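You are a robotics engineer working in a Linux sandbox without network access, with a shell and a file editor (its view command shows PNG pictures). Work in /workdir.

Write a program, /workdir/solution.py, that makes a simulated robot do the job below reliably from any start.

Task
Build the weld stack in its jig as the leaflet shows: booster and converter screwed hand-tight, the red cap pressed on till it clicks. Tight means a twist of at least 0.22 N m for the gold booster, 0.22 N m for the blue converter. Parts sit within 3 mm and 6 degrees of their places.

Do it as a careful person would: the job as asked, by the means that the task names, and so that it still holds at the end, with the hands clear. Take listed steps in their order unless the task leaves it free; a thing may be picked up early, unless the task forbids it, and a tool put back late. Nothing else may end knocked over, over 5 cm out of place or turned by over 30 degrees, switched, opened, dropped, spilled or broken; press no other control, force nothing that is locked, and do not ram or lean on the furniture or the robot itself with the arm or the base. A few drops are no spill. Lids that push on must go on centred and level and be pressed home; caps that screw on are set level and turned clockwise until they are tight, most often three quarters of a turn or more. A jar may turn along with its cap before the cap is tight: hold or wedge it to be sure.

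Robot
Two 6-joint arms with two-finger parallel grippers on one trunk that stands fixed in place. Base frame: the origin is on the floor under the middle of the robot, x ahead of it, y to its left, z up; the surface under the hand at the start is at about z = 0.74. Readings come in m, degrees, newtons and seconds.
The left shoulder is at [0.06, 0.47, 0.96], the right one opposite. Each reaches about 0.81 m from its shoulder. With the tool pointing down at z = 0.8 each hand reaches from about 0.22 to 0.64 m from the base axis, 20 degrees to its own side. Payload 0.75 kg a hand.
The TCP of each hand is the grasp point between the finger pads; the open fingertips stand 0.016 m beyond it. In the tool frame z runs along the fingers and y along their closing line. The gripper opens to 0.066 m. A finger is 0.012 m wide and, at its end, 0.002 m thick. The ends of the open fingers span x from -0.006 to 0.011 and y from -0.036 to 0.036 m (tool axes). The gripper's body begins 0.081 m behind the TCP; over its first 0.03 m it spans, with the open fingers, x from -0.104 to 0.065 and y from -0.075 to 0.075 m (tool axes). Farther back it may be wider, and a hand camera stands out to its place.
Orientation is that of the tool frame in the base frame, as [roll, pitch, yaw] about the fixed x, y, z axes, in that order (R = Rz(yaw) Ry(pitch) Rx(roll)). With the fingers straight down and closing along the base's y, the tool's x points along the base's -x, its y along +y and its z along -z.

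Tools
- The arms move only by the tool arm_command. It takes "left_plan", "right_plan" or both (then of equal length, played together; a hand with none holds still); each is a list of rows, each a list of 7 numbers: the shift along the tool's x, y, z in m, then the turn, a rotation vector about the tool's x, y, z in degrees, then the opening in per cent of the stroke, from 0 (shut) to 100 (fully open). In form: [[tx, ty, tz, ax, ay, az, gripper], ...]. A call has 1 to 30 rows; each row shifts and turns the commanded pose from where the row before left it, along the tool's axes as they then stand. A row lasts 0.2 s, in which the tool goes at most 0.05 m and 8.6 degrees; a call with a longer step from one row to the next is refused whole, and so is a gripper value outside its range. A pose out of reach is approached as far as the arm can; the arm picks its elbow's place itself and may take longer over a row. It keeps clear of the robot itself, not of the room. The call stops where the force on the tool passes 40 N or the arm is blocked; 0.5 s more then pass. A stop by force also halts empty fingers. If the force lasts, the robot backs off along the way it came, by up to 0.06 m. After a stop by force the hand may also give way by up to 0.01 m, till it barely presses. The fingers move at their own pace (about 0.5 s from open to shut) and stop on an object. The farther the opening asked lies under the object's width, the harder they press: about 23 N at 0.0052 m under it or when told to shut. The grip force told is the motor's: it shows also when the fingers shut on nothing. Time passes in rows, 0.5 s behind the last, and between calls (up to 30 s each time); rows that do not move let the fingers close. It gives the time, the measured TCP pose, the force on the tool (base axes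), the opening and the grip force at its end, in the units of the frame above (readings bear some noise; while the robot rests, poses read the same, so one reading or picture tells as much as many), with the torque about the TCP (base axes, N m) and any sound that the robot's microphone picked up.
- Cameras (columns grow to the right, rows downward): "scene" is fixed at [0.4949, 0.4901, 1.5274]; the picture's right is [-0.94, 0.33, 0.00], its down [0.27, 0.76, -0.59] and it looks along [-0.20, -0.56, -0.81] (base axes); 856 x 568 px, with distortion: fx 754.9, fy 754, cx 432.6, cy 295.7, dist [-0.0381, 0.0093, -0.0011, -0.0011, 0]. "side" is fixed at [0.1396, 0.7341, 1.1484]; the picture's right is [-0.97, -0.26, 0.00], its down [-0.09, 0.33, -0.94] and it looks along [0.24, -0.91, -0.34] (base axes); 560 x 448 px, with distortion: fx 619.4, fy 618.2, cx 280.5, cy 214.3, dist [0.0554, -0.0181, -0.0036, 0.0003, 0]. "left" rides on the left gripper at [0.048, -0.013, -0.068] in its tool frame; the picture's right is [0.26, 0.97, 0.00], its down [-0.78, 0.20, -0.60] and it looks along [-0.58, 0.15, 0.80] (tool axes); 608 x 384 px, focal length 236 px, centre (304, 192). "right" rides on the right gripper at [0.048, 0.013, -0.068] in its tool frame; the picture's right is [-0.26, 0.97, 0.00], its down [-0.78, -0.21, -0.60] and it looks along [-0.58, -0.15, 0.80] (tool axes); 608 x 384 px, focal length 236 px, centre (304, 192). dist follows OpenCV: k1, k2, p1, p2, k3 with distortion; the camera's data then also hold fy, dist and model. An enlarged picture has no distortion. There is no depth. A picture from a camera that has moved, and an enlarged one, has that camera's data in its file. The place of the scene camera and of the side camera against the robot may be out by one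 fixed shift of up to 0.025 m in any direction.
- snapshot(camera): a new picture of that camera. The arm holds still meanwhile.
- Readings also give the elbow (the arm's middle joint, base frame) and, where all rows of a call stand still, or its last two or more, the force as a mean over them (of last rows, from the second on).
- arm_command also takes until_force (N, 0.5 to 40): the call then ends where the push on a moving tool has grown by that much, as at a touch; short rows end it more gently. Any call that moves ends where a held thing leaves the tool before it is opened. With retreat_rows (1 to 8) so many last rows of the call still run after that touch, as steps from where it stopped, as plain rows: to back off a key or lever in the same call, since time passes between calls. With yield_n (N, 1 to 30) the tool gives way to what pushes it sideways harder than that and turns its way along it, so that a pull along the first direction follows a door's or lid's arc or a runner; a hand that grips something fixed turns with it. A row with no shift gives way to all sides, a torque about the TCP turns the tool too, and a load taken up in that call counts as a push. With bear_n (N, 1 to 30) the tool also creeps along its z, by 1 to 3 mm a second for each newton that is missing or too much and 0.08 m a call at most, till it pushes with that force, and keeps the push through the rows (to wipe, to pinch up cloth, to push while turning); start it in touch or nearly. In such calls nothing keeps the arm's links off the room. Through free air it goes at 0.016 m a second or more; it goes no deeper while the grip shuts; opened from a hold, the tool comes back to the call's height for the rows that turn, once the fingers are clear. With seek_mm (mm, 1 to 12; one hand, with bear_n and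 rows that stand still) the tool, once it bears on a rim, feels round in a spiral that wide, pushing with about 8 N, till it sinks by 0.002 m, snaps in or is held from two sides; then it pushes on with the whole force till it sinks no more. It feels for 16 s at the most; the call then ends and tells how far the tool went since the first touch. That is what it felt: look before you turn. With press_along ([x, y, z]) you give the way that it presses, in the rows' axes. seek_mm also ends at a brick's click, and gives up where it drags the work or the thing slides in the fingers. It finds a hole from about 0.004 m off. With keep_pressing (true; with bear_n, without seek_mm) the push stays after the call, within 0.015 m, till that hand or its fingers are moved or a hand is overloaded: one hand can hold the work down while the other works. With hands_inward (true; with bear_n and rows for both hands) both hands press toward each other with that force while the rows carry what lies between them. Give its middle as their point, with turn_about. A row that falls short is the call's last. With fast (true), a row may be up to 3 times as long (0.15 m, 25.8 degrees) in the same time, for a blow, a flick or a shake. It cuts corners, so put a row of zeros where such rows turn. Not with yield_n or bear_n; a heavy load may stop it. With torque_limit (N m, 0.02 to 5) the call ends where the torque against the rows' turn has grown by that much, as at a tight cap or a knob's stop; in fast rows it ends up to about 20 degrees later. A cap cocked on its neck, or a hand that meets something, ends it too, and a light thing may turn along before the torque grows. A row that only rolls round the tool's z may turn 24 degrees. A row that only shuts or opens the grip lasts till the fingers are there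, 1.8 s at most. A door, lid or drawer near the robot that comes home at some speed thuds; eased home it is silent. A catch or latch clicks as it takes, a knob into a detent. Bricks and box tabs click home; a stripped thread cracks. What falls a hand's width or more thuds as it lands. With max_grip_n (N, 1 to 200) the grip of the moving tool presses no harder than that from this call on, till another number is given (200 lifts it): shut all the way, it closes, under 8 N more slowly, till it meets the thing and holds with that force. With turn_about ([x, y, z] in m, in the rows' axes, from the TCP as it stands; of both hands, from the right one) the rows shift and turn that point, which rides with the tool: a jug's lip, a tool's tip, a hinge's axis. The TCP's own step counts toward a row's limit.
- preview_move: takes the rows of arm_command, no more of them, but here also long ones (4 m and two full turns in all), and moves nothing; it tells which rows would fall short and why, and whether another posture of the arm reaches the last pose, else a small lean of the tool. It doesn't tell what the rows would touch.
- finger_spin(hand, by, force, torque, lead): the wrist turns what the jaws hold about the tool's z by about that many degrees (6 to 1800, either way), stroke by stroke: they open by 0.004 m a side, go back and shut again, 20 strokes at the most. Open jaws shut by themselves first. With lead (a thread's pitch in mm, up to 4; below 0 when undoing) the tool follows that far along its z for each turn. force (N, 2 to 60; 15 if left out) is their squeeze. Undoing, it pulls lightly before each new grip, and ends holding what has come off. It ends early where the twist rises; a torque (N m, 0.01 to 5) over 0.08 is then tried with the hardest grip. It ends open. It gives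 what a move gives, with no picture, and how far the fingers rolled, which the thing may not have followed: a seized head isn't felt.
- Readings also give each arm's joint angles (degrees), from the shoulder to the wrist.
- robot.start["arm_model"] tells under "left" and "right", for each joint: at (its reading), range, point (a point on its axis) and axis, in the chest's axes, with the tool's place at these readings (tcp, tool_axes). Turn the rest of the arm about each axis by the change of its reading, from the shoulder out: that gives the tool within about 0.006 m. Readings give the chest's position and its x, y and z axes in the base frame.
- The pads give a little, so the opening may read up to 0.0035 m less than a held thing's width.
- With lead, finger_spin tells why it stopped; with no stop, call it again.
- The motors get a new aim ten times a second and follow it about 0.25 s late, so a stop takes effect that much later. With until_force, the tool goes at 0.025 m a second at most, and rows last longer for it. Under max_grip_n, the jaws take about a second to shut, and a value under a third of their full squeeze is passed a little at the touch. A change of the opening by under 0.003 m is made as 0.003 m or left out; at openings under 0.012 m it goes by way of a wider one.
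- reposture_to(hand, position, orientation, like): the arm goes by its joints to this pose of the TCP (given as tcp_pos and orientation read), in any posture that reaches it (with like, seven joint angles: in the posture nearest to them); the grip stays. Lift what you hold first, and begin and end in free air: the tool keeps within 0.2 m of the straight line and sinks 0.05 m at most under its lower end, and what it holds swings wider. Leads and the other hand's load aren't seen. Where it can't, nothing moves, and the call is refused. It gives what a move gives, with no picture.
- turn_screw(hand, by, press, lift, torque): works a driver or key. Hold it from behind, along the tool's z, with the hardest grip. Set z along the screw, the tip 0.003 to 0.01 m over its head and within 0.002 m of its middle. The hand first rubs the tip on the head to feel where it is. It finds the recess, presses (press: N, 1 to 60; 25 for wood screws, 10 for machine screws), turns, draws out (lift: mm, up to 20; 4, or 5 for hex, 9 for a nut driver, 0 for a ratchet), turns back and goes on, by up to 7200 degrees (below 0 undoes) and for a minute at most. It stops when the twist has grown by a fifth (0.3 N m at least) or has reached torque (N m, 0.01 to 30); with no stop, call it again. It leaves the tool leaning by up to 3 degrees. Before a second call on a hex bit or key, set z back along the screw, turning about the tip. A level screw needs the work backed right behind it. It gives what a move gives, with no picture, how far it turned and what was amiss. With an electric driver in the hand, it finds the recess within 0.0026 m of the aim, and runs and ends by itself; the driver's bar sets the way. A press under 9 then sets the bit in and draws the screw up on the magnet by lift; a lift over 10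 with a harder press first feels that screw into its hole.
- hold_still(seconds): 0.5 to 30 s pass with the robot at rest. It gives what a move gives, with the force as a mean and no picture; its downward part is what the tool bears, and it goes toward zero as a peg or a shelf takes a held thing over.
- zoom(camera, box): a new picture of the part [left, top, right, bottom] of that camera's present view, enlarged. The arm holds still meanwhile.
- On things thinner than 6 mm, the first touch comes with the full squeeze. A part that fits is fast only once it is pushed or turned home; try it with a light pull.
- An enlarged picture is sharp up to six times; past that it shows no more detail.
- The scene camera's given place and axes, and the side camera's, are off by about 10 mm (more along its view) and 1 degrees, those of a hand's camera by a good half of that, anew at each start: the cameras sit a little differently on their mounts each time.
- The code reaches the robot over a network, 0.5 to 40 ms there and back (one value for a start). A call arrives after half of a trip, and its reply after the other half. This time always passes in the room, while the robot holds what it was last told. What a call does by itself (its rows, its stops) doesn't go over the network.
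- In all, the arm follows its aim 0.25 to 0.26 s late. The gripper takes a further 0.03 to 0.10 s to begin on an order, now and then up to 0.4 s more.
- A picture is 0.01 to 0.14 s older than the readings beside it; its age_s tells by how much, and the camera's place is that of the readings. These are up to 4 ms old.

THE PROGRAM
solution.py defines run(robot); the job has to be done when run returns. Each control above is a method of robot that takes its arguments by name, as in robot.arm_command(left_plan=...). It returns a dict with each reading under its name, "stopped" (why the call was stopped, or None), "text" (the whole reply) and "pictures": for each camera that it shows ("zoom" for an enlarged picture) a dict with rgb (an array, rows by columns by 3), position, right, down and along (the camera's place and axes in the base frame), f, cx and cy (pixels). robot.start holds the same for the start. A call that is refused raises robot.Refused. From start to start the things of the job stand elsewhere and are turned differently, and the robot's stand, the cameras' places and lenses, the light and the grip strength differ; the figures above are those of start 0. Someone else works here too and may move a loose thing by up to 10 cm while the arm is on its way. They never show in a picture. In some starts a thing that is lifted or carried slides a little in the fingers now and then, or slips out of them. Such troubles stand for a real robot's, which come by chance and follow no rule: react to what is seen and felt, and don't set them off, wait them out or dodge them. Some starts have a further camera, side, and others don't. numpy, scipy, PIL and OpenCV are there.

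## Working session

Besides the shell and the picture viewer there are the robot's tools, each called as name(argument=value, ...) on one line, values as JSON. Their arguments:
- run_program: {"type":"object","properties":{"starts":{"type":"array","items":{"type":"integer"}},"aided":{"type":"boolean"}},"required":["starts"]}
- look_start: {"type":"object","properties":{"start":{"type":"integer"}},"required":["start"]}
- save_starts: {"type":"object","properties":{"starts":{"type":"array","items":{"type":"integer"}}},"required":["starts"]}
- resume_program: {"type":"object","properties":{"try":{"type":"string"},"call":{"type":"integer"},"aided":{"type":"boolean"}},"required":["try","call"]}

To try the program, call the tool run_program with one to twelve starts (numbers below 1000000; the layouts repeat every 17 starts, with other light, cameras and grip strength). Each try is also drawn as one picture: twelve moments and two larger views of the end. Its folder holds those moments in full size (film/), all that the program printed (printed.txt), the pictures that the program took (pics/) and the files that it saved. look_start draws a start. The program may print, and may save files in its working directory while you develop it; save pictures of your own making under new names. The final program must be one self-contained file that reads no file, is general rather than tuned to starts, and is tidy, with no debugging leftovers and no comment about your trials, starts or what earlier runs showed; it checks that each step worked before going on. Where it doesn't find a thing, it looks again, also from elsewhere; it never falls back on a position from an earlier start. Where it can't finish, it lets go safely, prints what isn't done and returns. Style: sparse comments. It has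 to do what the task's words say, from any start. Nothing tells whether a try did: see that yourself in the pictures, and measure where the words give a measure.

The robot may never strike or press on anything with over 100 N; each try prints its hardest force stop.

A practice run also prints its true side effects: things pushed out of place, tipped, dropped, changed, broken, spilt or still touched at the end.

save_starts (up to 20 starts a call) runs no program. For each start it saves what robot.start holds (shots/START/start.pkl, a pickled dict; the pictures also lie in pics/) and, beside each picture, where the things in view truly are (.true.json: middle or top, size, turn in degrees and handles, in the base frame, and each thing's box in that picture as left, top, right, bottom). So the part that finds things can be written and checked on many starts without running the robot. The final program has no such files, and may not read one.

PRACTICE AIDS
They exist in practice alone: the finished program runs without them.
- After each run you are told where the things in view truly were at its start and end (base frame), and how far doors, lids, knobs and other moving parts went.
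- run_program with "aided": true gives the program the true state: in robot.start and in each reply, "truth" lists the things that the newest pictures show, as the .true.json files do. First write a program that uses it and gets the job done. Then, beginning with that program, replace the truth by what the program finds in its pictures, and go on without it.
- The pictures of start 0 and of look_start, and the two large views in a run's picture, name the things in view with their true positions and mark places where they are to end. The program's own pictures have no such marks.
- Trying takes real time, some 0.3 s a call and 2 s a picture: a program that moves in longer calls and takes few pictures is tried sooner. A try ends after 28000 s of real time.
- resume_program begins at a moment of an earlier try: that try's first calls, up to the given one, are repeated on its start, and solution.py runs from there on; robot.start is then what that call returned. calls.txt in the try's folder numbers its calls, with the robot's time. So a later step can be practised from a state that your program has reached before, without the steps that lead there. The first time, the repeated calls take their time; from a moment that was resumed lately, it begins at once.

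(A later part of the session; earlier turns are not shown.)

run_program(starts=[0])

```text
start 0: the program ran to its end; ended at 36 s after 47 calls; force stops 0; side effects: none; picture: runs/003_start0/film.png
truly, at the start (base frame, m): silver horn middle [0.361, 0.04, 0.778], turned 89.0 degrees; copper washer middle [0.545, 0.14, 0.756], turned -84.0 degrees; black mounting ring middle [0.323, 0.185, 0.747], turned 24.0 degrees; copper washer middle [0.551, 0.082, 0.756], turned -84.0 degrees; gold booster middle [0.548, -0.131, 0.761], turned -93.0 degrees; blue converter middle [0.45, -0.147, 0.761], turned 111.0 degrees; red dust cap middle [0.361, -0.085, 0.748], turned 89.0 degrees; washer holder middle [0.548, 0.111, 0.749], turned -84.0 degrees; leaflet middle [0.71, -0.041, 0.873], turned -87.0 degrees
truly, at the end (base frame, m): silver horn middle [0.361, 0.04, 0.778], turned 89.0 degrees; copper washer middle [0.545, 0.14, 0.756], turned -84.0 degrees; black mounting ring middle [0.323, 0.185, 0.747], turned 24.0 degrees; copper washer middle [0.551, 0.082, 0.756], turned -84.0 degrees; gold booster middle [0.548, -0.131, 0.761], turned -93.0 degrees; blue converter middle [0.45, -0.147, 0.761], turned 111.0 degrees; red dust cap middle [0.361, -0.085, 0.748], turned 89.0 degrees; washer holder middle [0.548, 0.111, 0.749], turned -84.0 degrees; leaflet middle [0.71, -0.041, 0.873], turned -87.0 degrees
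  0.9252] [-179.0, -0.8, -180.0] [-1.0, -1.0, -1.5] [52.7, 23.3, 0.0, 83.5, 0.0, 74.5, 52.7] None []
z+1 24.7 [ 0.3365 -0.1073  0.9254] [-178.9, -0.8, 180.0] [-2.2, -3.0, -1.9] [52.7, 23.3, 0.0, 83.5, 0.0, 74.6, 52.7] None []
z+1 25.4 [ 0.3365 -0.1073  0.9257] [-178.9, -0.8, 180.0] [-1.1, -1.9, -1.4] [52.7, 23.3, 0.0, 83.4, 0.0, 74.6, 52.7] None []
z-1 26.1 [ 0.3362 -0.1071  0.9261] [-179.0, -0.8, 180.0] [-0.4, -0.9, -1.6] [52.7, 23.3, 0.0, 83.4, 0.0, 74.6, 52.7] None []
z-1 26.9 [ 0.3363 -0.107   0.9263] [-179.0, -0.7, -180.0] [0.4, -1.0, -0.5] [52.7, 23.3, 0.0, 83.3, 0.0, 74.6, 52.7] None []
z-1 27.6 [ 0.3364 -0.107   0.9264] [-179.0, -0.7, -180.0] [1.1, 1.0, 0.5] [52.7, 23.3, 0.0, 83.3, 0.0, 74.6, 52.7] None []
z-1 28.4 [ 0.3364 -0.1069  0.9265] [-179.0, -0.7, -180.0] [-0.7, -0.6, -1.1] [52.7, 23.3, 0.0, 83.3, 0.0, 74.6, 52.7] None []
z-1 29.1 [ 0.3366 -0.1066  0.9266] [-179.1, -0.6, -180.0] [-0.3, -0.5, -0.5] [52.7, 23.3, 0.0, 83.3, 0.0, 74.5, 52.7] None []
z-1 29.9 [ 0.3372 -0.1058  0.9265] [-179.3, -0.5, 180.0] [1.0, 1.5, 1.8] [52.7, 23.3, 0.0, 83.3, 0.0, 74.3, 52.7] None []
z-1 30.6 [ 0.3375 -0.1054  0.9263] [-179.4, -0.4, 180.0] [1.8, 2.9, 1.0] [52.7, 23.3, 0.0, 83.4, 0.0, 74.1, 52.7] None []
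z-1 31.3 [ 0.3376 -0.1056  0.9263] [-179.5, -0.3, 180.0] [1.7, 1.5, 1.1] [52.7, 23.3, 0.0, 83.4, 0.0, 74.0, 52.7] None []
rx+1 32.1 [ 0.3368 -0.107   0.9261] [-178.9, -0.4, 179.9] [-2.6, -2.8, -1.5] [52.8, 23.3, 0.0, 83.4, -0.3, 74.5, 52.9] None []
rx+1 32.8 [ 0.337  -0.1078  0.9277] [-177.8, -0.2, 179.9] [-1.9, -3.4, -0.7] [53.1, 23.5, 0.0, 82.8, -1.2, 75.6, 53.5] None []
rx+1 33.5 [ 0.3375 -0.1076  0.9282] [-177.0, -0.3, 179.9] [-3.9, -3.6, -0.7] [53.2, 24.1, 0.0, 81.7, -1.6, 76.8, 53.7] None []
rx+1 34.3 [ 0.3374 -0.1075  0.9281] [-175.9, -0.4, 180.0] [-2.8, -2.8, -0.4] [53.5, 24.8, 0.0, 80.7, -2.1, 78.1, 53.9] None []
rx+1 35.0 [ 0.3378 -0.1078  0.9279] [-174.9, -0.1, 180.0] [-3.3, -3.8, -1.8] [53.8, 25.2, 0.0, 80.1, -2.9, 78.9, 54.4] None []
rx+1 35.8 [ 0.3376 -0.1078  0.9277] [-174.0, -0.2, 180.0] [-2.3, -3.8, -0.8] [54.0, 25.8, 0.0, 79.2, -3.4, 80.0, 54.7] None []
{'stopped': None, 'text': 'right hand would fall short: row 2 (row 2: joint 2 at its end (1 is at the shoulder); short by 0.464 m and 0.0 degrees; no clear posture reaches the last pose from here)', 'right hand would fall short': 'row 2 (row 2: joint 2 at its end (1 is at the shoulder); short by 0.464 m and 0.0 degrees; no clear posture reaches the last pose from here)', 'pictures': {}}
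taken
```

```bash
cd /workdir; d=$(ls -d runs/* | tail -1); cat $d/printed.txt; ls $d/pics; head -5 $d/calls.txt
```

```text
/workdir/runs/003_start0 ['.link', 'solution.py', 'printed.txt', 'pics'] True 3.13.15 (main, Aug  5 2026, 12:25:43) [GCC 15.3.0]
4.12.0 1.16.1 2.3.5
start 0.0 [ 0.3381 -0.1045  1.045 ] [-179.4, -0.5, 180.0] [-0.2, 0.0, -0.3] [52.7, 21.0, 0.0, 64.0, 0.0, 95.8, 52.7] None ['scene', 'right', 'left', 'side']
time: 0.8
left_tcp_pos: [0.2657, 0.1165, 1.0881]
left_orientation: [179.5, -0.2, 179.9]
left_force: [1.1, -0.7, 0.5]
left_mean force: [0.53, -0.96, 0.67]
left_wrist_torque: [0.12, 0.04, 0.03]
left_opening: 0.066
left_grasp_force: 0.1
left_joint angles: [59.8, 10.7, 0.0, 70.9, 0.0, 99.0, 59.7]
left_elbow: [0.117, 0.3711, 1.244]
right_tcp_pos: [0.3381, -0.1046, 1.045]
right_orientation: [-179.4, -0.5, 179.9]
right_force: [0.0, 1.0, 1.8]
right_mean force: [0.39, 1.08, 0.93]
right_wrist_torque: [-0.06, 0.04, -0.01]
right_opening: 0.066
right_grasp_force: 0.0
right_joint angles: [52.7, 21.0, 0.0, 64.0, 0.0, 95.8, 52.7]
right_elbow: [0.1591, -0.34, 1.2192]
right joints allow a turn about the tool's z of: [120.0, -220.0]
chest position: [-0.0001, 0.0001, 0.96]
chest axes: [[1.0, 0.0, 0.0], [0.0, 1.0, 0.0], [0.0, 0.0, 1.0]]
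zero 0.8 [ 0.3381 -0.1046  1.045 ] [-179.4, -0.5, 179.9] [0.0, 1.0, 1.8] [52.7, 21.0, 0.0, 64.0, 0.0, 95.8, 52.7] None []
zero 1.5 [ 0.3381 -0.1046  1.0449] [-179.4, -0.5, 179.9] [0.7, 0.7, 1.2] [52.7, 21.0, 0.0, 64.0, 0.0, 95.7, 52.7] None []
zero 2.3 [ 0.3381 -0.1046  1.0449] [-179.4, -0.5, 179.9] [1.1, 0.7, 0.7] [52.7, 21.0, 0.0, 64.1, 0.0, 95.7, 52.7] None []
down .12 3.6 [ 0.3378 -0.1047  0.9328] [179.8, 0.2, -180.0] [0.2, 0.3, 1.2] [52.7, 22.4, 0.0, 83.5, 0.0, 73.8, 52.7] None []
zero 4.3 [ 0.3375 -0.1049  0.9318] [179.8, 0.2, -180.0] [0.5, 0.9, 1.5] [52.7, 22.4, 0.0, 83.7, 0.0, 73.6, 52.7] None []
zero 5.1 [ 0.3375 -0.105   0.9315] [179.8, 0.2, -180.0] [0.1, 1.2, 1.9] [52.7, 22.4, 0.0, 83.7, 0.0, 73.6, 52.7] None []
hold 7.6 [ 0.3374 -0.1053  0.9309] [179.9, 0.1, 179.9] [0.8, 0.2, 0.6] [52.7, 22.4, 0.0, 83.8, 0.0, 73.6, 52.7] None []
x+1 8.4 [ 0.3374 -0.1055  0.9299] [179.9, 0.1, 179.9] [-2.5, -1.7, 0.2] [52.7, 22.5, 0.0, 83.8, 0.0, 73.6, 52.7] None []
x+1 9.1 [ 0.3375 -0.1055  0.9299] [179.9, 0.1, 179.9] [-1.7, -1.7, 0.0] [52.7, 22.6, 0.0, 83.8, 0.0, 73.6, 52.7] None []
x+1 9.8 [ 0.3387 -0.1061  0.9284] [-179.9, 0.0, 180.0] [-3.1, -4.0, -1.0] [52.6, 22.8, 0.0, 83.8, 0.0, 73.6, 52.5] None []
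x+1 10.6 [ 0.3395 -0.1068  0.9285] [-179.9, -0.1, 180.0] [-2.6, -3.7, -0.9] [52.4, 22.8, 0.0, 83.7, 0.0, 73.6, 52.4] None []
x+1 11.3 [ 0.3407 -0.1065  0.928 ] [-179.9, 0.0, 180.0] [-3.5, -3.4, -1.0] [52.3, 23.0, 0.0, 83.5, 0.0, 73.6, 52.3] None []
x+1 12.1 [ 0.3415 -0.1069  0.9282] [-179.9, -0.1, 180.0] [-3.7, -3.6, -1.5] [52.2, 23.0, 0.0, 83.4, 0.0, 73.7, 52.2] None []
x+1 12.8 [ 0.3427 -0.1063  0.9279] [-179.9, -0.1, 180.0] [-2.9, -4.8, -0.2] [52.2, 23.2, 0.0, 83.2, 0.0, 73.7, 52.1] None []
x+1 13.5 [ 0.3434 -0.1058  0.9282] [-179.9, 0.0, 180.0] [-2.8, -3.5, -0.8] [52.1, 23.4, 0.0, 82.9, 0.0, 73.9, 52.1] None []
x-1 14.3 [ 0.3435 -0.1058  0.9283] [-179.9, 0.0, 180.0] [-2.0, -1.7, 0.4] [52.1, 23.4, 0.0, 82.9, 0.0, 73.9, 52.1] None []
x-1 15.0 [ 0.3436 -0.1057  0.9283] [-179.9, 0.0, 180.0] [-1.8, -2.4, -0.2] [52.1, 23.4, 0.0, 82.8, 0.0, 73.9, 52.1] None []
x-1 15.8 [ 0.3436 -0.1057  0.9283] [-179.9, 0.0, 180.0] [-1.1, -0.6, -0.8] [52.1, 23.4, 0.0, 82.8, 0.0, 73.9, 52.1] None []
x-1 16.5 [ 0.3433 -0.1054  0.9283] [-179.9, 0.0, 180.0] [0.8, -0.7, 1.1] [52.1, 23.4, 0.0, 82.8, 0.0, 73.9, 52.1] None []
x-1 17.2 [ 0.3422 -0.1049  0.9281] [-179.9, 0.0, 180.0] [0.1, 0.8, -0.1] [52.3, 23.4, 0.0, 82.8, 0.0, 73.9, 52.2] None []
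x-1 18.0 [ 0.3421 -0.105   0.928 ] [-179.9, -0.1, 180.0] [1.7, 0.8, 0.1] [52.3, 23.4, 0.0, 82.9, 0.0, 73.9, 52.2] None []
x-1 18.7 [ 0.34   -0.1046  0.927 ] [-179.8, -0.2, 180.0] [1.5, 2.0, 1.0] [52.5, 23.4, 0.0, 83.1, 0.0, 73.9, 52.5] None []
x-1 19.5 [ 0.3388 -0.1062  0.925 ] [-179.5, -0.4, -180.0] [2.1, 2.6, 0.4] [52.5, 23.4, 0.0, 83.5, 0.0, 73.8, 52.5] None []
z+1 20.2 [ 0.3387 -0.1062  0.9249] [-179.5, -0.4, -180.0] [1.3, 1.6, 0.2] [52.6, 23.4, 0.0, 83.5, 0.0, 73.8, 52.5] None []
z+1 20.9 [ 0.3384 -0.1061  0.9249] [-179.5, -0.4, -180.0] [1.4, 0.7, 0.4] [52.6, 23.4, 0.0, 83.5, 0.0, 73.8, 52.6] None []
z+1 21.7 [ 0.3378 -0.1061  0.9247] [-179.4, -0.4, -180.0] [0.0, 0.0, -0.6] [52.6, 23.4, 0.0, 83.5, 0.0, 73.8, 52.6] None []
z+1 22.4 [ 0.3373 -0.1062  0.9247] [-179.4, -0.5, -180.0] [0.6, -0.3, -0.1] [52.7, 23.3, 0.0, 83.5, 0.0, 73.9, 52.7] None []
z+1 23.2 [ 0.337  -0.1062  0.925 ] [-179.2, -0.6, 180.0] [0.9, 1.1, -1.3] [52.7, 23.3, 0.0, 83.5, 0.0, 74.1, 52.7] None []
z+1 23.9 [ 0.3366 -0.1072  0.9252] [-179.0, -0.8, -180.0] [-1.0, -1.0, -1.5] [52.7, 23.3, 0.0, 83.5, 0.0, 74.5, 52.7] None []
z+1 24.7 [ 0.3365 -0.1073  0.9254] [-178.9, -0.8, 180.0] [-2.2, -3.0, -1.9] [52.7, 23.3, 0.0, 83.5, 0.0, 74.6, 52.7] None []
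z+1 25.4 [ 0.3365 -0.1073  0.9257] [-178.9, -0.8, 180.0] [-1.1, -1.9, -1.4] [52.7, 23.3, 0.0, 83.4, 0.0, 74.6, 52.7] None []
z-1 26.1 [ 0.3362 -0.1071  0.9261] [-179.0, -0.8, 180.0] [-0.4, -0.9, -1.6] [52.7, 23.3, 0.0, 83.4, 0.0, 74.6, 52.7] None []
z-1 26.9 [ 0.3363 -0.107   0.9263] [-179.0, -0.7, -180.0] [0.4, -1.0, -0.5] [52.7, 23.3, 0.0, 83.3, 0.0, 74.6, 52.7] None []
z-1 27.6 [ 0.3364 -0.107   0.9264] [-179.0, -0.7, -180.0] [1.1, 1.0, 0.5] [52.7, 23.3, 0.0, 83.3, 0.0, 74.6, 52.7] None []
z-1 28.4 [ 0.3364 -0.1069  0.9265] [-179.0, -0.7, -180.0] [-0.7, -0.6, -1.1] [52.7, 23.3, 0.0, 83.3, 0.0, 74.6, 52.7] None []
z-1 29.1 [ 0.3366 -0.1066  0.9266] [-179.1, -0.6, -180.0] [-0.3, -0.5, -0.5] [52.7, 23.3, 0.0, 83.3, 0.0, 74.5, 52.7] None []
z-1 29.9 [ 0.3372 -0.1058  0.9265] [-179.3, -0.5, 180.0] [1.0, 1.5, 1.8] [52.7, 23.3, 0.0, 83.3, 0.0, 74.3, 52.7] None []
z-1 30.6 [ 0.3375 -0.1054  0.9263] [-179.4, -0.4, 180.0] [1.8, 2.9, 1.0] [52.7, 23.3, 0.0, 83.4, 0.0, 74.1, 52.7] None []
z-1 31.3 [ 0.3376 -0.1056  0.9263] [-179.5, -0.3, 180.0] [1.7, 1.5, 1.1] [52.7, 23.3, 0.0, 83.4, 0.0, 74.0, 52.7] None []
rx+1 32.1 [ 0.3368 -0.107   0.9261] [-178.9, -0.4, 179.9] [-2.6, -2.8, -1.5] [52.8, 23.3, 0.0, 83.4, -0.3, 74.5, 52.9] None []
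rx+1 32.8 [ 0.337  -0.1078  0.9277] [-177.8, -0.2, 179.9] [-1.9, -3.4, -0.7] [53.1, 23.5, 0.0, 82.8, -1.2, 75.6, 53.5] None []
rx+1 33.5 [ 0.3375 -0.1076  0.9282] [-177.0, -0.3, 179.9] [-3.9, -3.6, -0.7] [53.2, 24.1, 0.0, 81.7, -1.6, 76.8, 53.7] None []
rx+1 34.3 [ 0.3374 -0.1075  0.9281] [-175.9, -0.4, 180.0] [-2.8, -2.8, -0.4] [53.5, 24.8, 0.0, 80.7, -2.1, 78.1, 53.9] None []
rx+1 35.0 [ 0.3378 -0.1078  0.9279] [-174.9, -0.1, 180.0] [-3.3, -3.8, -1.8] [53.8, 25.2, 0.0, 80.1, -2.9, 78.9, 54.4] None []
rx+1 35.8 [ 0.3376 -0.1078  0.9277] [-174.0, -0.2, 180.0] [-2.3, -3.8, -0.8] [54.0, 25.8, 0.0, 79.2, -3.4, 80.0, 54.7] None []
{'stopped': None, 'text': 'right hand would fall short: row 2 (row 2: joint 2 at its end (1 is at the shoulder); short by 0.464 m and 0.0 degrees; no clear posture reaches the last pose from here)', 'right hand would fall short': 'row 2 (row 2: joint 2 at its end (1 is at the shoulder); short by 0.464 m and 0.0 degrees; no clear posture reaches the last pose from here)', 'pictures': {}}
taken
000_left.json
000_left.png
000_right.json
000_right.png
000_scene.json
000_scene.png
000_side.json
000_side.png
053_right.json
053_right.png
1 0.8 s arm_command
2 1.5 s arm_command
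3 2.3 s arm_command
4 3.6 s arm_command
5 4.3 s arm_command
```

```bash
cd /workdir; cat > /tmp/m.py <<'E'
import pickle, json, numpy as np, cv2, glob
np.set_printoptions(precision=3,suppress=True,linewidth=200)
def ray(p,u,v):
    K=np.array([[p['f'],0,p['cx']],[0,p.get('fy',p['f']),p['cy']],[0,0,1]])
    x,y=cv2.undistortPoints(np.array([[[u,v]]],float),K,np.array(p.get('dist',[0]*5),float))[0,0]
    return p['along']+x*p['right']+y*p['down']
def hit(p,u,v,z):
    d=ray(p,u,v); return p['position']+d*(z-p['position'][2])/d[2]
for s in range(17):
    st=pickle.load(open(f'shots/{s}/start.pkl','rb'))
    am=st['arm_model']; p=st['pictures']['scene']
    th=json.load(open(f'shots/{s}/pics/000_scene.true.json'))['things']
    offs=[]
    for t in th:
        if t['name'] in('leaflet',): continue
        b=t['box']; offs.append(np.array(t['centre'])-hit(p,(b[0]+b[2])/2,(b[1]+b[3])/2,t['centre'][2]))
    off=np.median(offs,0)
    hsv=cv2.cvtColor(p['rgb'],cv2.COLOR_RGB2HSV)
    m=((hsv[...,0]>100)&(hsv[...,0]<125)&(hsv[...,1]>110)&(hsv[...,2]>50)).astype(np.uint8)
    m=cv2.morphologyEx(m,cv2.MORPH_CLOSE,np.ones((5,5)))
    cs,_=cv2.findContours(m,cv2.RETR_EXTERNAL,cv2.CHAIN_APPROX_NONE)
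    best=None
    for c in cs:
        if len(c)<100: continue
        P=np.array([hit(p,u,v,0.748) for u,v in c[::4,0]])+off
        (cx,cy),(w,h),a=cv2.minAreaRect((P[:,:2]*1000).astype(np.float32))
        if w<h: w,h,a=h,w,a+90
        if 100<w<150 and 70<h<110 and cx<600: best=(cx/1000,cy/1000,w,h,a)
    L=np.array(am['left']['point'][1]);R=np.array(am['right']['point'][1])
    print(s,L,R,'off',off,'jig',np.array(best) if best else None, [round(float(np.hypot(best[0]-S[0],best[1]-S[1])),3) for S in (L,R)] if best else '')
E
python3 /tmp/m.py
```

```text
0 [0.06 0.47 0.  ] [ 0.06 -0.47  0.  ] off [-0.011 -0.024  0.   ] jig [  0.467  -0.012 142.756  91.61   91.069] [0.631, 0.612]
1 [0.06 0.47 0.  ] [ 0.06 -0.47  0.  ] off [0.006 0.019 0.   ] jig [  0.512  -0.01  139.694  92.499  88.666] [0.66, 0.645]
2 [0.06 0.47 0.  ] [ 0.06 -0.47  0.  ] off [-0.001  0.001  0.   ] jig None 
3 [0.06 0.47 0.  ] [ 0.06 -0.47  0.  ] off [-0.026  0.019  0.   ] jig [  0.466  -0.013 144.21   94.222  89.679] [0.631, 0.611]
4 [0.06 0.47 0.  ] [ 0.06 -0.47  0.  ] off [ 0.018 -0.024  0.   ] jig [  0.516   0.035 149.986  94.171  89.427] [0.63, 0.68]
5 [0.06 0.47 0.  ] [ 0.06 -0.47  0.  ] off [-0.    -0.015  0.   ] jig None 
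6 [0.06 0.47 0.  ] [ 0.06 -0.47  0.  ] off [0.006 0.016 0.   ] jig [  0.464  -0.01  143.961  91.68   90.056] [0.628, 0.612]
7 [0.06 0.47 0.  ] [ 0.06 -0.47  0.  ] off [0.013 0.    0.   ] jig [  0.416  -0.013 146.204  92.93   89.073] [0.6, 0.58]
8 [0.06 0.47 0.  ] [ 0.06 -0.47  0.  ] off [0.02  0.018 0.   ] jig [  0.458  -0.162 141.971  93.891  87.233] [0.747, 0.503]
9 [0.06 0.47 0.  ] [ 0.06 -0.47  0.  ] off [-0.005 -0.013  0.   ] jig [  0.463  -0.161 146.581  91.593  89.483] [0.749, 0.508]
10 [0.06 0.47 0.  ] [ 0.06 -0.47  0.  ] off [0.002 0.001 0.   ] jig None 
11 [0.06 0.47 0.  ] [ 0.06 -0.47  0.  ] off [0.019 0.016 0.   ] jig [  0.465  -0.013 148.949  94.676  90.093] [0.63, 0.611]
12 [0.06 0.47 0.  ] [ 0.06 -0.47  0.  ] off [0.006 0.002 0.   ] jig [  0.466  -0.011 139.681  91.137  88.449] [0.629, 0.613]
13 [0.06 0.47 0.  ] [ 0.06 -0.47  0.  ] off [-0.003  0.002  0.   ] jig None 
14 [0.06 0.47 0.  ] [ 0.06 -0.47  0.  ] off [0.012 0.015 0.   ] jig [  0.466  -0.014 145.185  92.826  89.718] [0.632, 0.61]
15 [0.06 0.47 0.  ] [ 0.06 -0.47  0.  ] off [-0.046 -0.007  0.   ] jig [  0.515  -0.061 149.654  97.665  89.43 ] [0.699, 0.612]
16 [0.06 0.47 0.  ] [ 0.06 -0.47  0.  ] off [0.011 0.023 0.   ] jig [  0.414  -0.066 146.962  92.984  90.162] [0.642, 0.537]
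```

```bash
mkdir -p /workdir/dev; cd /workdir
cat > dev/kin.py <<'E'
import numpy as np
from scipy.spatial.transform import Rotation as Ro
np.set_printoptions(precision=4,suppress=True,linewidth=200)
def rot(v): return Ro.from_rotvec(v).as_matrix()
def rv(R): return Ro.from_matrix(R).as_rotvec()
def Rof(o): return Ro.from_euler('xyz',o,degrees=True).as_matrix()
def pose(R,p):
    T=np.eye(4);T[:3,:3]=R;T[:3,3]=p;return T
def inv(T): return pose(T[:3,:3].T,-T[:3,:3].T@T[:3,3])
def Rz(a): c,s=np.cos(a),np.sin(a); return np.array([[c,-s,0],[s,c,0],[0,0,1]])
def Ry(a): c,s=np.cos(a),np.sin(a); return np.array([[c,0,s],[0,1,0],[-s,0,c]])
def Rx(a): c,s=np.cos(a),np.sin(a); return np.array([[1,0,0],[0,c,-s],[0,s,c]])
L1,L2,L3,BEND=np.hypot(.3,.05955),.3,.1997,np.arctan2(.05955,.3)
class Kin:
    def __init__(s,hand):
        s.sg=1. if hand=='right' else -1.
        s.S=np.array([.06,-.47*s.sg,.96])
    def frames(s,q):
        g=s.sg
        R1=Rz(g*q[0]); R2=R1@Ry(q[1]); E=s.S+R2@np.array([L1*np.sin(BEND),0,L1*np.cos(BEND)])
        R3=R2@Ry(q[2]); W=E+R3[:,2]*L2
        R4=R3@Rz(g*q[3]); R5=R4@Ry(q[4]); R6=R5@Rz(g*q[5])
        P=W+R6[:,2]*L3
        axes=np.array([[0,0,g],R1[:,1],R1[:,1],g*R3[:,2],R4[:,1],g*R5[:,2]])
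        pts=np.array([s.S,s.S,E,W,W,W])
        return pose(R6,P),axes,pts
    def fk(s,q): return s.frames(q)[0]
    def jac(s,q):
        T,a,p=s.frames(q); return np.vstack([np.cross(a,T[:3,3]-p).T,a.T])
    def ik(s,T):
        g=s.sg; W=T[:3,3]-T[:3,2]*L3-s.S; d=np.linalg.norm(W)
        c=(d*d-L1*L1-L2*L2)/(2*L1*L2)
        if abs(c)>1: return None
        b=np.arccos(c); q1=g*np.arctan2(W[1],W[0])
        q2=np.arctan2(np.hypot(W[0],W[1]),W[2])-np.arctan2(L2*np.sin(b),L1+L2*c)-BEND; q3=b+BEND
        M=(Rz(g*q1)@Ry(q2+q3)).T@T[:3,:3]
        return np.array([q1,q2,q3,g*np.arctan2(M[1,2],M[0,2]),np.arccos(np.clip(M[2,2],-1,1)),g*np.arctan2(M[2,1],-M[2,0])])
def qof(r,h): return np.radians(np.array(r[h+'_joint angles'])[[0,1,3,4,5,6]])
def Tof(r,h): return pose(Rof(r[h+'_orientation']),r[h+'_tcp_pos'])
def tool(p,az,tilt,roll=0):
    "tool leaning: fingers point toward azimuth az, tilt from straight down; roll 0 = camera (+x) underneath"
    return pose(Rz(az)@Ry(np.pi-tilt)@Rz(roll),p)
E
cat > /tmp/m.py <<'E'
import sys; sys.path.insert(0,'/workdir/dev')
from kin import *; import pickle
for s in range(0,17,3):
    st=pickle.load(open(f'/workdir/shots/{s}/start.pkl','rb'))
    for h in('left','right'):
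        k=Kin(h); q=np.radians(np.array(st['arm_model'][h]['at'])[[0,1,3,4,5,6]]); T=k.fk(q); Tm=Tof(st,h)
        _,a,p=k.frames(q)
        print(h,(T[:3,3]-Tm[:3,3])*1000,np.degrees(rv(T[:3,:3]@Tm[:3,:3].T)),np.degrees(k.ik(Tm)-q), np.abs(a-np.array(st['arm_model'][h]['axis'])[[0,1,3,4,5,6]]).max())
        P=st['pictures'][h]; C=pose(np.array([P['right'],P['down'],P['along']]).T,P['position']); X=inv(Tm)@C; print('     cam',X[:3,3],X[:3,:3].T.ravel(),P['f'],P['cx'],P['cy'])
E
python3 /tmp/m.py
```

```text
left [-0.0319  0.0987  0.0859] [ 0.0267  0.0077 -0.0987] [-0.0007 -0.0011  0.018   0.0079 -0.0438  0.0992] 0.0001
     cam [ 0.0474 -0.0125 -0.0677] [ 0.2564  0.9665  0.0001 -0.7755  0.2058 -0.5969 -0.5769  0.153   0.8024] 235.7 304.0 192.0
right [ 0.0013 -0.0036  0.0141] [-0.0105  0.0023  0.0002] [-0.0016 -0.0077  0.0146  0.0045 -0.0166 -0.001 ] 0.0001658754998072054
     cam [ 0.047   0.0129 -0.068 ] [-0.2553  0.9669  0.0008 -0.7759 -0.2044 -0.597  -0.577  -0.153   0.8023] 235.7 304.0 192.0
left [ 0.1106 -0.0152  0.0601] [-0.0308  0.0234 -0.065 ] [ 0.0255 -0.0088  0.0252 -0.0361 -0.006   0.0919] 9.05402670960953e-05
     cam [ 0.0476 -0.0127 -0.0673] [ 0.2555  0.9669 -0.0003 -0.7757  0.2048 -0.597  -0.5771  0.1528  0.8022] 235.7 304.0 192.0
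right [-0.0163 -0.0993  0.083 ] [0.0211 0.0607 0.0839] [ 0.0363 -0.0116  0.0308 -0.0498 -0.0581  0.1242] 0.00013009779524474432
     cam [ 0.0474  0.0121 -0.0681] [-0.2558  0.9667 -0.001  -0.776  -0.2059 -0.5961 -0.5765 -0.1517  0.8029] 235.7 304.0 192.0
left [0.2454 0.0648 0.001 ] [ 0.023   0.0622 -0.0799] [ 0.0465 -0.0602  0.0857 -0.0325 -0.0827  0.1288] 0.00010433491460382083
     cam [ 0.0474 -0.0125 -0.0675] [ 0.2552  0.9669  0.0003 -0.7753  0.2047 -0.5974 -0.5776  0.1522  0.8019] 235.7 304.0 192.0
right [-0.0883 -0.0409  0.1426] [0.0108 0.012  0.05  ] [ 0.0014  0.0168  0.0033 -0.0155 -0.0192  0.0501] 0.00012170073322725661
     cam [ 0.0478  0.0124 -0.068 ] [-0.2561  0.9667 -0.0006 -0.7746 -0.2055 -0.5983 -0.5783 -0.1528  0.8013] 235.7 304.0 192.0
left [0.0604 0.1081 0.1538] [0.0263 0.036  0.0104] [ 0.0168 -0.5857  1.2052 -0.0181 -0.6606  0.0012] 7.993851999184287e-05
     cam [ 0.048  -0.013  -0.0672] [ 0.2575  0.9663 -0.0006 -0.7755  0.2064 -0.5968 -0.5765  0.1541  0.8024] 235.7 304.0 192.0
right [-0.0755 -0.0244 -0.0401] [-0.0163  0.0834  0.017 ] [ 0.0082 -0.0407  0.0324 -0.0131 -0.0757  0.0262] 0.0001360979533569888
     cam [ 0.0471  0.0124 -0.0677] [-0.2553  0.9669  0.0004 -0.7765 -0.2048 -0.5959 -0.5762 -0.1525  0.803 ] 235.7 304.0 192.0
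left [-0.0195  0.1004  0.0088] [-0.0032  0.0663 -0.0195] [ 0.0318 -0.002   0.0043 -0.0587 -0.0326  0.0474] 0.00011853094841546633
     cam [ 0.0476 -0.0127 -0.0676] [ 0.2562  0.9666  0.0028 -0.7751  0.2073 -0.5969 -0.5776  0.1508  0.8023] 235.7 304.0 192.0
right [-0.1796 -0.1451 -0.1328] [ 0.0143  0.0809 -0.0004] [ 0.0289  0.0083 -0.0377 -0.0645 -0.0213  0.0342] 0.00012540901485806437
     cam [ 0.0476  0.012  -0.0678] [-0.2572  0.9664  0.002  -0.7751 -0.2049 -0.5977 -0.5772 -0.1554  0.8017] 235.7 304.0 192.0
left [-0.0619 -0.2684  0.1423] [ 0.0115  0.0854 -0.0566] [ 0.0007 -0.0881  0.1696 -0.0615 -0.1411  0.0596] 0.00020767266460064437
     cam [ 0.0476 -0.0133 -0.0676] [ 0.2567  0.9665 -0.0016 -0.7755  0.2049 -0.5971 -0.5768  0.1545  0.8022] 235.7 304.0 192.0
right [-0.0672  0.1443  0.0361] [0.0113 0.0636 0.0442] [ 0.     -0.0369  0.0532 -0.0451 -0.0622  0.0425] 8.704289534866572e-05
     cam [ 0.0474  0.0124 -0.0679] [-0.2555  0.9668 -0.0011 -0.7755 -0.2057 -0.5968 -0.5772 -0.1516  0.8024] 235.7 304.0 192.0
```

```bash
cd /workdir; cat >> dev/kin.py <<'E'
def camT(P): return pose(np.array([P['right'],P['down'],P['along']]).T,P['position'])
def mount(h):
    g=1 if h=='right' else -1
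    R=np.array([[-.2558*g,.9667,0],[-.7756,-.2052*g,-.597],[-.5771,-.1527*g,.8023]]).T
    return pose(Ro.from_matrix(R).as_matrix(),[.0475,.0126*g,-.0677])
def euler(T): return Ro.from_matrix(T[:3,:3]).as_euler('xyz',degrees=True).tolist()
def like(q): d=np.degrees(q).tolist(); return d[:2]+[0.]+d[2:]
E
cat > dev/exp1.py <<'E'
from kin import *; import pickle
def run(robot,hands=('right','left')):
    log=[]; st=robot.start
    def put(r,**k):
        r=dict(r); r.pop('arm_model',None); r.update(k); log.append(r); return r
    put(st,kind='start')
    def go(h,T):
        q=Kin(h).ik(T)
        r=robot.reposture_to(hand=h,position=T[:3,3].tolist(),orientation=euler(T),like=like(q))
        return put(r,kind='go',hand=h,cmd=T)
    for h in('left','right'):
        g=Kin(h).sg
        go(h,tool([.33,-.4*g,1.02],g*.3,0))
    r=put(robot.snapshot(camera='scene'),kind='scene')
    hsv=__import__('cv2').cvtColor(r['pictures']['scene']['rgb'],41)
    J=np.array([*JIG,.765])
    rng=np.random.default_rng(1)
    for h in hands:
        k=Kin(h); X=mount(h); a0=np.arctan2(*(J-k.S)[1::-1])
        poses=[]
        for tilt in(0,20,40):
            for da in(-50,0,50):
                for dist in (.2,):
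                    R=tool([0,0,0],a0+np.radians(da),np.radians(tilt))
                    d=np.array([0,-.5,1]);d/=np.linalg.norm(d)
                    T=R.copy();T[:3,3]=J-(R@X@np.r_[d*(dist if tilt<40 else .23),1])[:3]
                    poses.append(T)
        seq=[]
        for i,T in enumerate(poses):
            seq.append(T)
            if i==4:
                q=k.ik(T)
                for sg in(1,-1,1,-1): seq+= [('via',k.fk(q+sg*np.radians([2,1.5,1.5,4,4,4]))),T]
        for T in seq:
            if isinstance(T,tuple): go(h,T[1]); continue
            if k.ik(T) is None: print('no ik'); continue
            t0=log[-1].get('time')
            try: r=go(h,T)
            except robot.Refused as e: print('refused',e); continue
            r2=put(robot.hold_still(seconds=1),kind='hold',hand=h,cmd=T)
            print(h,r['time'],T[:3,3],'dq',np.degrees(k.ik(T)-qof(r2,h)).round(2),r2.get(h+'_mean force'),r2[h+'_force'],r2[h+'_wrist_torque'])
            put(robot.snapshot(camera=h),kind='snap',hand=h,read=r2)
            put(robot.zoom(camera=h,box=[154,0,454,189]),kind='zoom',hand=h,read=r2)
        go(h,tool([.33,-.4*k.sg,1.02],k.sg*.3,0))
    pickle.dump(log,open('log.pkl','wb'))
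JIG=(.465,-.012)
E
cat > solution.py <<'E'
import sys; sys.path.insert(0,'/workdir/dev')
from exp1 import run
E
```

```text
(no output)
```

run_program(starts=[0])

```text
start 0: the program ran to its end; ended at 76 s after 93 calls; force stops 0; side effects: none; picture: runs/004_start0/film.png
truly, at the start (base frame, m): silver horn middle [0.361, 0.04, 0.778], turned 89.0 degrees; copper washer middle [0.545, 0.14, 0.756], turned -84.0 degrees; black mounting ring middle [0.323, 0.185, 0.747], turned 24.0 degrees; copper washer middle [0.551, 0.082, 0.756], turned -84.0 degrees; gold booster middle [0.548, -0.131, 0.761], turned -93.0 degrees; blue converter middle [0.45, -0.147, 0.761], turned 111.0 degrees; red dust cap middle [0.361, -0.085, 0.748], turned 89.0 degrees; washer holder middle [0.548, 0.111, 0.749], turned -84.0 degrees; leaflet middle [0.71, -0.041, 0.873], turned -87.0 degrees
truly, at the end (base frame, m): silver horn middle [0.361, 0.04, 0.778], turned 89.0 degrees; copper washer middle [0.545, 0.14, 0.756], turned -84.0 degrees; black mounting ring middle [0.323, 0.185, 0.747], turned 24.0 degrees; copper washer middle [0.551, 0.082, 0.756], turned -84.0 degrees; gold booster middle [0.548, -0.131, 0.761], turned -93.0 degrees; blue converter middle [0.45, -0.147, 0.761], turned 111.0 degrees; red dust cap middle [0.361, -0.085, 0.748], turned 89.0 degrees; washer holder middle [0.548, 0.111, 0.749], turned -84.0 degrees
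54 -0.19] [3.84, 4.56, -0.49] [3.8, 4.8, -0.4] [-0.06, 0.04, 0.01]
right 11.7 [ 0.4469 -0.0379  0.8911] dq [-0.09 -2.66 -0.71 -0.13 -0.54  0.01] [-0.36, -0.36, -1.53] [0.3, 0.0, -1.7] [-0.08, 0.09, -0.01]
right 15.0 [ 0.4469 -0.0379  0.8911] dq [ 0.11 -1.06  0.19 -0.03 -0.04  0.21] [1.36, 1.24, 0.23] [1.8, 2.0, 0.1] [0.11, -0.08, 0.01]
right 18.2 [ 0.4469 -0.0379  0.8911] dq [ 0.01 -1.86 -0.71 -0.43 -0.54  0.31] [-1.37, -1.16, -0.89] [-1.2, -0.4, -1.4] [-0.04, 0.1, -0.02]
right 21.5 [ 0.4469 -0.0379  0.8911] dq [ 0.11 -1.06 -0.01  0.07  0.06  0.21] [0.45, 0.43, 0.21] [0.3, 0.4, 0.4] [0.09, -0.07, 0.01]
right 24.6 [ 0.4732 -0.0425  0.8911] dq [-0.03 -0.48 -0.78  0.13  0.15  0.16] [-4.63, -3.97, -0.41] [-5.5, -3.6, -0.5] [0.03, -0.1, -0.06]
right 29.0 [ 0.3695 -0.0118  0.8921] dq [ 0.07 -2.57 -0.03 -0.21 -0.05  0.03] [1.94, 4.22, -1.38] [0.4, 3.9, -1.2] [0.0, 0.0, 0.01]
right 32.5 [ 0.4035 -0.085   0.8921] dq [-0.12 -2.16  0.01  0.1  -0.45 -0.03] [2.34, 3.37, -1.17] [1.9, 2.4, -1.6] [-0.1, 0.08, -0.01]
right 36.0 [ 0.4814 -0.1061  0.8921] dq [-0.12 -0.36 -0.89  0.33  0.43  0.07] [-4.28, -1.91, 0.19] [-3.5, -2.6, 0.3] [0.01, -0.09, -0.05]
no ik
no ik
no ik
left 41.6 [0.474  0.0183 0.8911] dq [ 0.08 -0.24 -1.15  0.34  0.25 -0.04] [-4.76, 4.66, -0.17] [-4.2, 5.2, -0.6] [0.07, -0.02, -0.02]
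left 44.8 [0.4476 0.0144 0.8911] dq [ 0.17 -2.91 -0.13  0.06 -0.27  0.14] [4.18, -4.59, -0.7] [4.2, -4.8, -1.1] [0.08, 0.09, -0.03]
left 48.0 [0.4476 0.0144 0.8911] dq [-0.03 -2.71 -0.83 -0.14  0.03 -0.06] [1.62, -2.24, -1.33] [1.4, -2.2, -1.5] [0.06, 0.07, 0.04]
left 51.3 [0.4476 0.0144 0.8911] dq [ 0.07 -1.41  0.17  0.26  0.03  0.14] [1.43, -1.55, 0.18] [1.2, -2.4, -0.5] [-0.02, -0.1, 0.02]
left 54.5 [0.4476 0.0144 0.8911] dq [-0.13 -1.81 -0.63 -0.04 -0.37 -0.16] [-0.94, 0.93, -0.8] [-0.4, 1.9, -0.8] [0.04, 0.06, 0.0]
left 57.8 [0.4476 0.0144 0.8911] dq [ 0.17 -1.41 -0.23  0.16  0.23  0.24] [1.82, -1.85, 0.15] [1.5, -2.7, 1.0] [-0.03, -0.05, -0.02]
left 60.9 [ 0.4336 -0.0084  0.8911] dq [ 0.06 -0.73 -0.17 -0.22 -0.26  0.47] [-2.84, 4.84, -0.07] [-3.1, 3.8, 0.5] [-0.08, -0.03, -0.02]
left 65.2 [0.4838 0.0816 0.8921] dq [-0.17 -2.95  0.23  0.43 -0.33 -0.47] [4.52, -2.64, -1.02] [4.0, -2.7, -1.2] [0.03, 0.07, -0.04]
left 68.7 [0.4053 0.0626 0.8921] dq [ 0.14 -2.31 -0.02  0.04 -0.37  0.44] [2.9, -2.75, -1.29] [2.1, -3.2, -1.7] [0.04, 0.07, 0.01]
left 72.2 [ 0.3695 -0.0098  0.8921] dq [ 0.12 -0.21 -0.79 -0.41  0.44  0.21] [-1.45, 4.31, 0.51] [-1.8, 3.5, 0.8] [-0.1, 0.01, -0.06]
```

```bash
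cd /workdir; d=$(ls -d runs/* | tail -1); cat $d/printed.txt; ls $d/pics | grep png | tr '\n' ' '; head -12 $d/calls.txt
```

```text
no ik
no ik
no ik
right 5.3 [ 0.4335 -0.0148  0.8911] dq [ 0.16 -0.38 -0.81 -0.22 -0.17  0.32] [-3.19, -4.87, -0.05] [-3.9, -4.8, -0.7] [-0.07, 0.07, -0.04]
right 8.5 [ 0.4469 -0.0379  0.8911] dq [-0.09 -2.76  0.19  0.17 -0.54 -0.19] [3.84, 4.56, -0.49] [3.8, 4.8, -0.4] [-0.06, 0.04, 0.01]
right 11.7 [ 0.4469 -0.0379  0.8911] dq [-0.09 -2.66 -0.71 -0.13 -0.54  0.01] [-0.36, -0.36, -1.53] [0.3, 0.0, -1.7] [-0.08, 0.09, -0.01]
right 15.0 [ 0.4469 -0.0379  0.8911] dq [ 0.11 -1.06  0.19 -0.03 -0.04  0.21] [1.36, 1.24, 0.23] [1.8, 2.0, 0.1] [0.11, -0.08, 0.01]
right 18.2 [ 0.4469 -0.0379  0.8911] dq [ 0.01 -1.86 -0.71 -0.43 -0.54  0.31] [-1.37, -1.16, -0.89] [-1.2, -0.4, -1.4] [-0.04, 0.1, -0.02]
right 21.5 [ 0.4469 -0.0379  0.8911] dq [ 0.11 -1.06 -0.01  0.07  0.06  0.21] [0.45, 0.43, 0.21] [0.3, 0.4, 0.4] [0.09, -0.07, 0.01]
right 24.6 [ 0.4732 -0.0425  0.8911] dq [-0.03 -0.48 -0.78  0.13  0.15  0.16] [-4.63, -3.97, -0.41] [-5.5, -3.6, -0.5] [0.03, -0.1, -0.06]
right 29.0 [ 0.3695 -0.0118  0.8921] dq [ 0.07 -2.57 -0.03 -0.21 -0.05  0.03] [1.94, 4.22, -1.38] [0.4, 3.9, -1.2] [0.0, 0.0, 0.01]
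right 32.5 [ 0.4035 -0.085   0.8921] dq [-0.12 -2.16  0.01  0.1  -0.45 -0.03] [2.34, 3.37, -1.17] [1.9, 2.4, -1.6] [-0.1, 0.08, -0.01]
right 36.0 [ 0.4814 -0.1061  0.8921] dq [-0.12 -0.36 -0.89  0.33  0.43  0.07] [-4.28, -1.91, 0.19] [-3.5, -2.6, 0.3] [0.01, -0.09, -0.05]
no ik
no ik
no ik
left 41.6 [0.474  0.0183 0.8911] dq [ 0.08 -0.24 -1.15  0.34  0.25 -0.04] [-4.76, 4.66, -0.17] [-4.2, 5.2, -0.6] [0.07, -0.02, -0.02]
left 44.8 [0.4476 0.0144 0.8911] dq [ 0.17 -2.91 -0.13  0.06 -0.27  0.14] [4.18, -4.59, -0.7] [4.2, -4.8, -1.1] [0.08, 0.09, -0.03]
left 48.0 [0.4476 0.0144 0.8911] dq [-0.03 -2.71 -0.83 -0.14  0.03 -0.06] [1.62, -2.24, -1.33] [1.4, -2.2, -1.5] [0.06, 0.07, 0.04]
left 51.3 [0.4476 0.0144 0.8911] dq [ 0.07 -1.41  0.17  0.26  0.03  0.14] [1.43, -1.55, 0.18] [1.2, -2.4, -0.5] [-0.02, -0.1, 0.02]
left 54.5 [0.4476 0.0144 0.8911] dq [-0.13 -1.81 -0.63 -0.04 -0.37 -0.16] [-0.94, 0.93, -0.8] [-0.4, 1.9, -0.8] [0.04, 0.06, 0.0]
left 57.8 [0.4476 0.0144 0.8911] dq [ 0.17 -1.41 -0.23  0.16  0.23  0.24] [1.82, -1.85, 0.15] [1.5, -2.7, 1.0] [-0.03, -0.05, -0.02]
left 60.9 [ 0.4336 -0.0084  0.8911] dq [ 0.06 -0.73 -0.17 -0.22 -0.26  0.47] [-2.84, 4.84, -0.07] [-3.1, 3.8, 0.5] [-0.08, -0.03, -0.02]
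left 65.2 [0.4838 0.0816 0.8921] dq [-0.17 -2.95  0.23  0.43 -0.33 -0.47] [4.52, -2.64, -1.02] [4.0, -2.7, -1.2] [0.03, 0.07, -0.04]
left 68.7 [0.4053 0.0626 0.8921] dq [ 0.14 -2.31 -0.02  0.04 -0.37  0.44] [2.9, -2.75, -1.29] [2.1, -3.2, -1.7] [0.04, 0.07, 0.01]
left 72.2 [ 0.3695 -0.0098  0.8921] dq [ 0.12 -0.21 -0.79 -0.41  0.44  0.21] [-1.45, 4.31, 0.51] [-1.8, 3.5, 0.8] [-0.1, 0.01, -0.06]
000_left.png 000_right.png 000_scene.png 000_side.png 003_scene.png 006_right.png 007_zoom.png 011_right.png 012_zoom.png 016_right.png 017_zoom.png 022_right.png 023_zoom.png 028_right.png 029_zoom.png 033_right.png 034_zoom.png 038_right.png 039_zoom.png 042_right.png 043_zoom.png 047_right.png 048_zoom.png 052_right.png 053_zoom.png 058_left.png 059_zoom.png 062_left.png 063_zoom.png 068_left.png 069_zoom.png 073_left.png 074_zoom.png 079_left.png 080_zoom.png 084_left.png 085_zoom.png 089_left.png 090_zoom.png 093_left.png 094_zoom.png 098_left.png 099_zoom.png 103_left.png 104_zoom.png 1 1.6 s reposture_to
2 3.4 s reposture_to
3 3.4 s snapshot
4 5.3 s reposture_to
5 6.9 s hold_still
6 6.9 s snapshot
7 6.9 s zoom
8 8.5 s reposture_to
9 10.0 s hold_still
10 10.1 s snapshot
11 10.1 s zoom
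12 10.9 s reposture_to
```

```bash
cd /workdir; cat > dev/mont.py <<'E'
import sys,cv2,numpy as np,os
def mont(files,cols=3,w=608,out='/tmp/mont.png',names=None):
    ims=[]
    for i,f in enumerate(files):
        im=cv2.imread(f) if isinstance(f,str) else f.copy()
        im=cv2.resize(im,(w,int(im.shape[0]*w/im.shape[1])),interpolation=cv2.INTER_AREA if w<im.shape[1] else cv2.INTER_CUBIC)
        t=names[i] if names else (os.path.basename(f) if isinstance(f,str) else str(i))
        cv2.putText(im,t,(4,16),0,.55,(0,255,255),1,cv2.LINE_AA); ims.append(im)
    h=max(i.shape[0] for i in ims)
    ims=[np.pad(i,((0,h-i.shape[0]),(0,0),(0,0))) for i in ims]
    while len(ims)%cols: ims.append(np.zeros_like(ims[0]))
    cv2.imwrite(out,np.vstack([np.hstack(ims[i:i+cols]) for i in range(0,len(ims),cols)]))
if __name__=='__main__': mont(sys.argv[3:],int(sys.argv[1]),int(sys.argv[2]))
E
cd runs/004_start0/pics; python3 /workdir/dev/mont.py 3 608 006_right.png 007_zoom.png 012_zoom.png 042_right.png 043_zoom.png 048_zoom.png 098_left.png 099_zoom.png 003_scene.png
```

```text
(no output)
```

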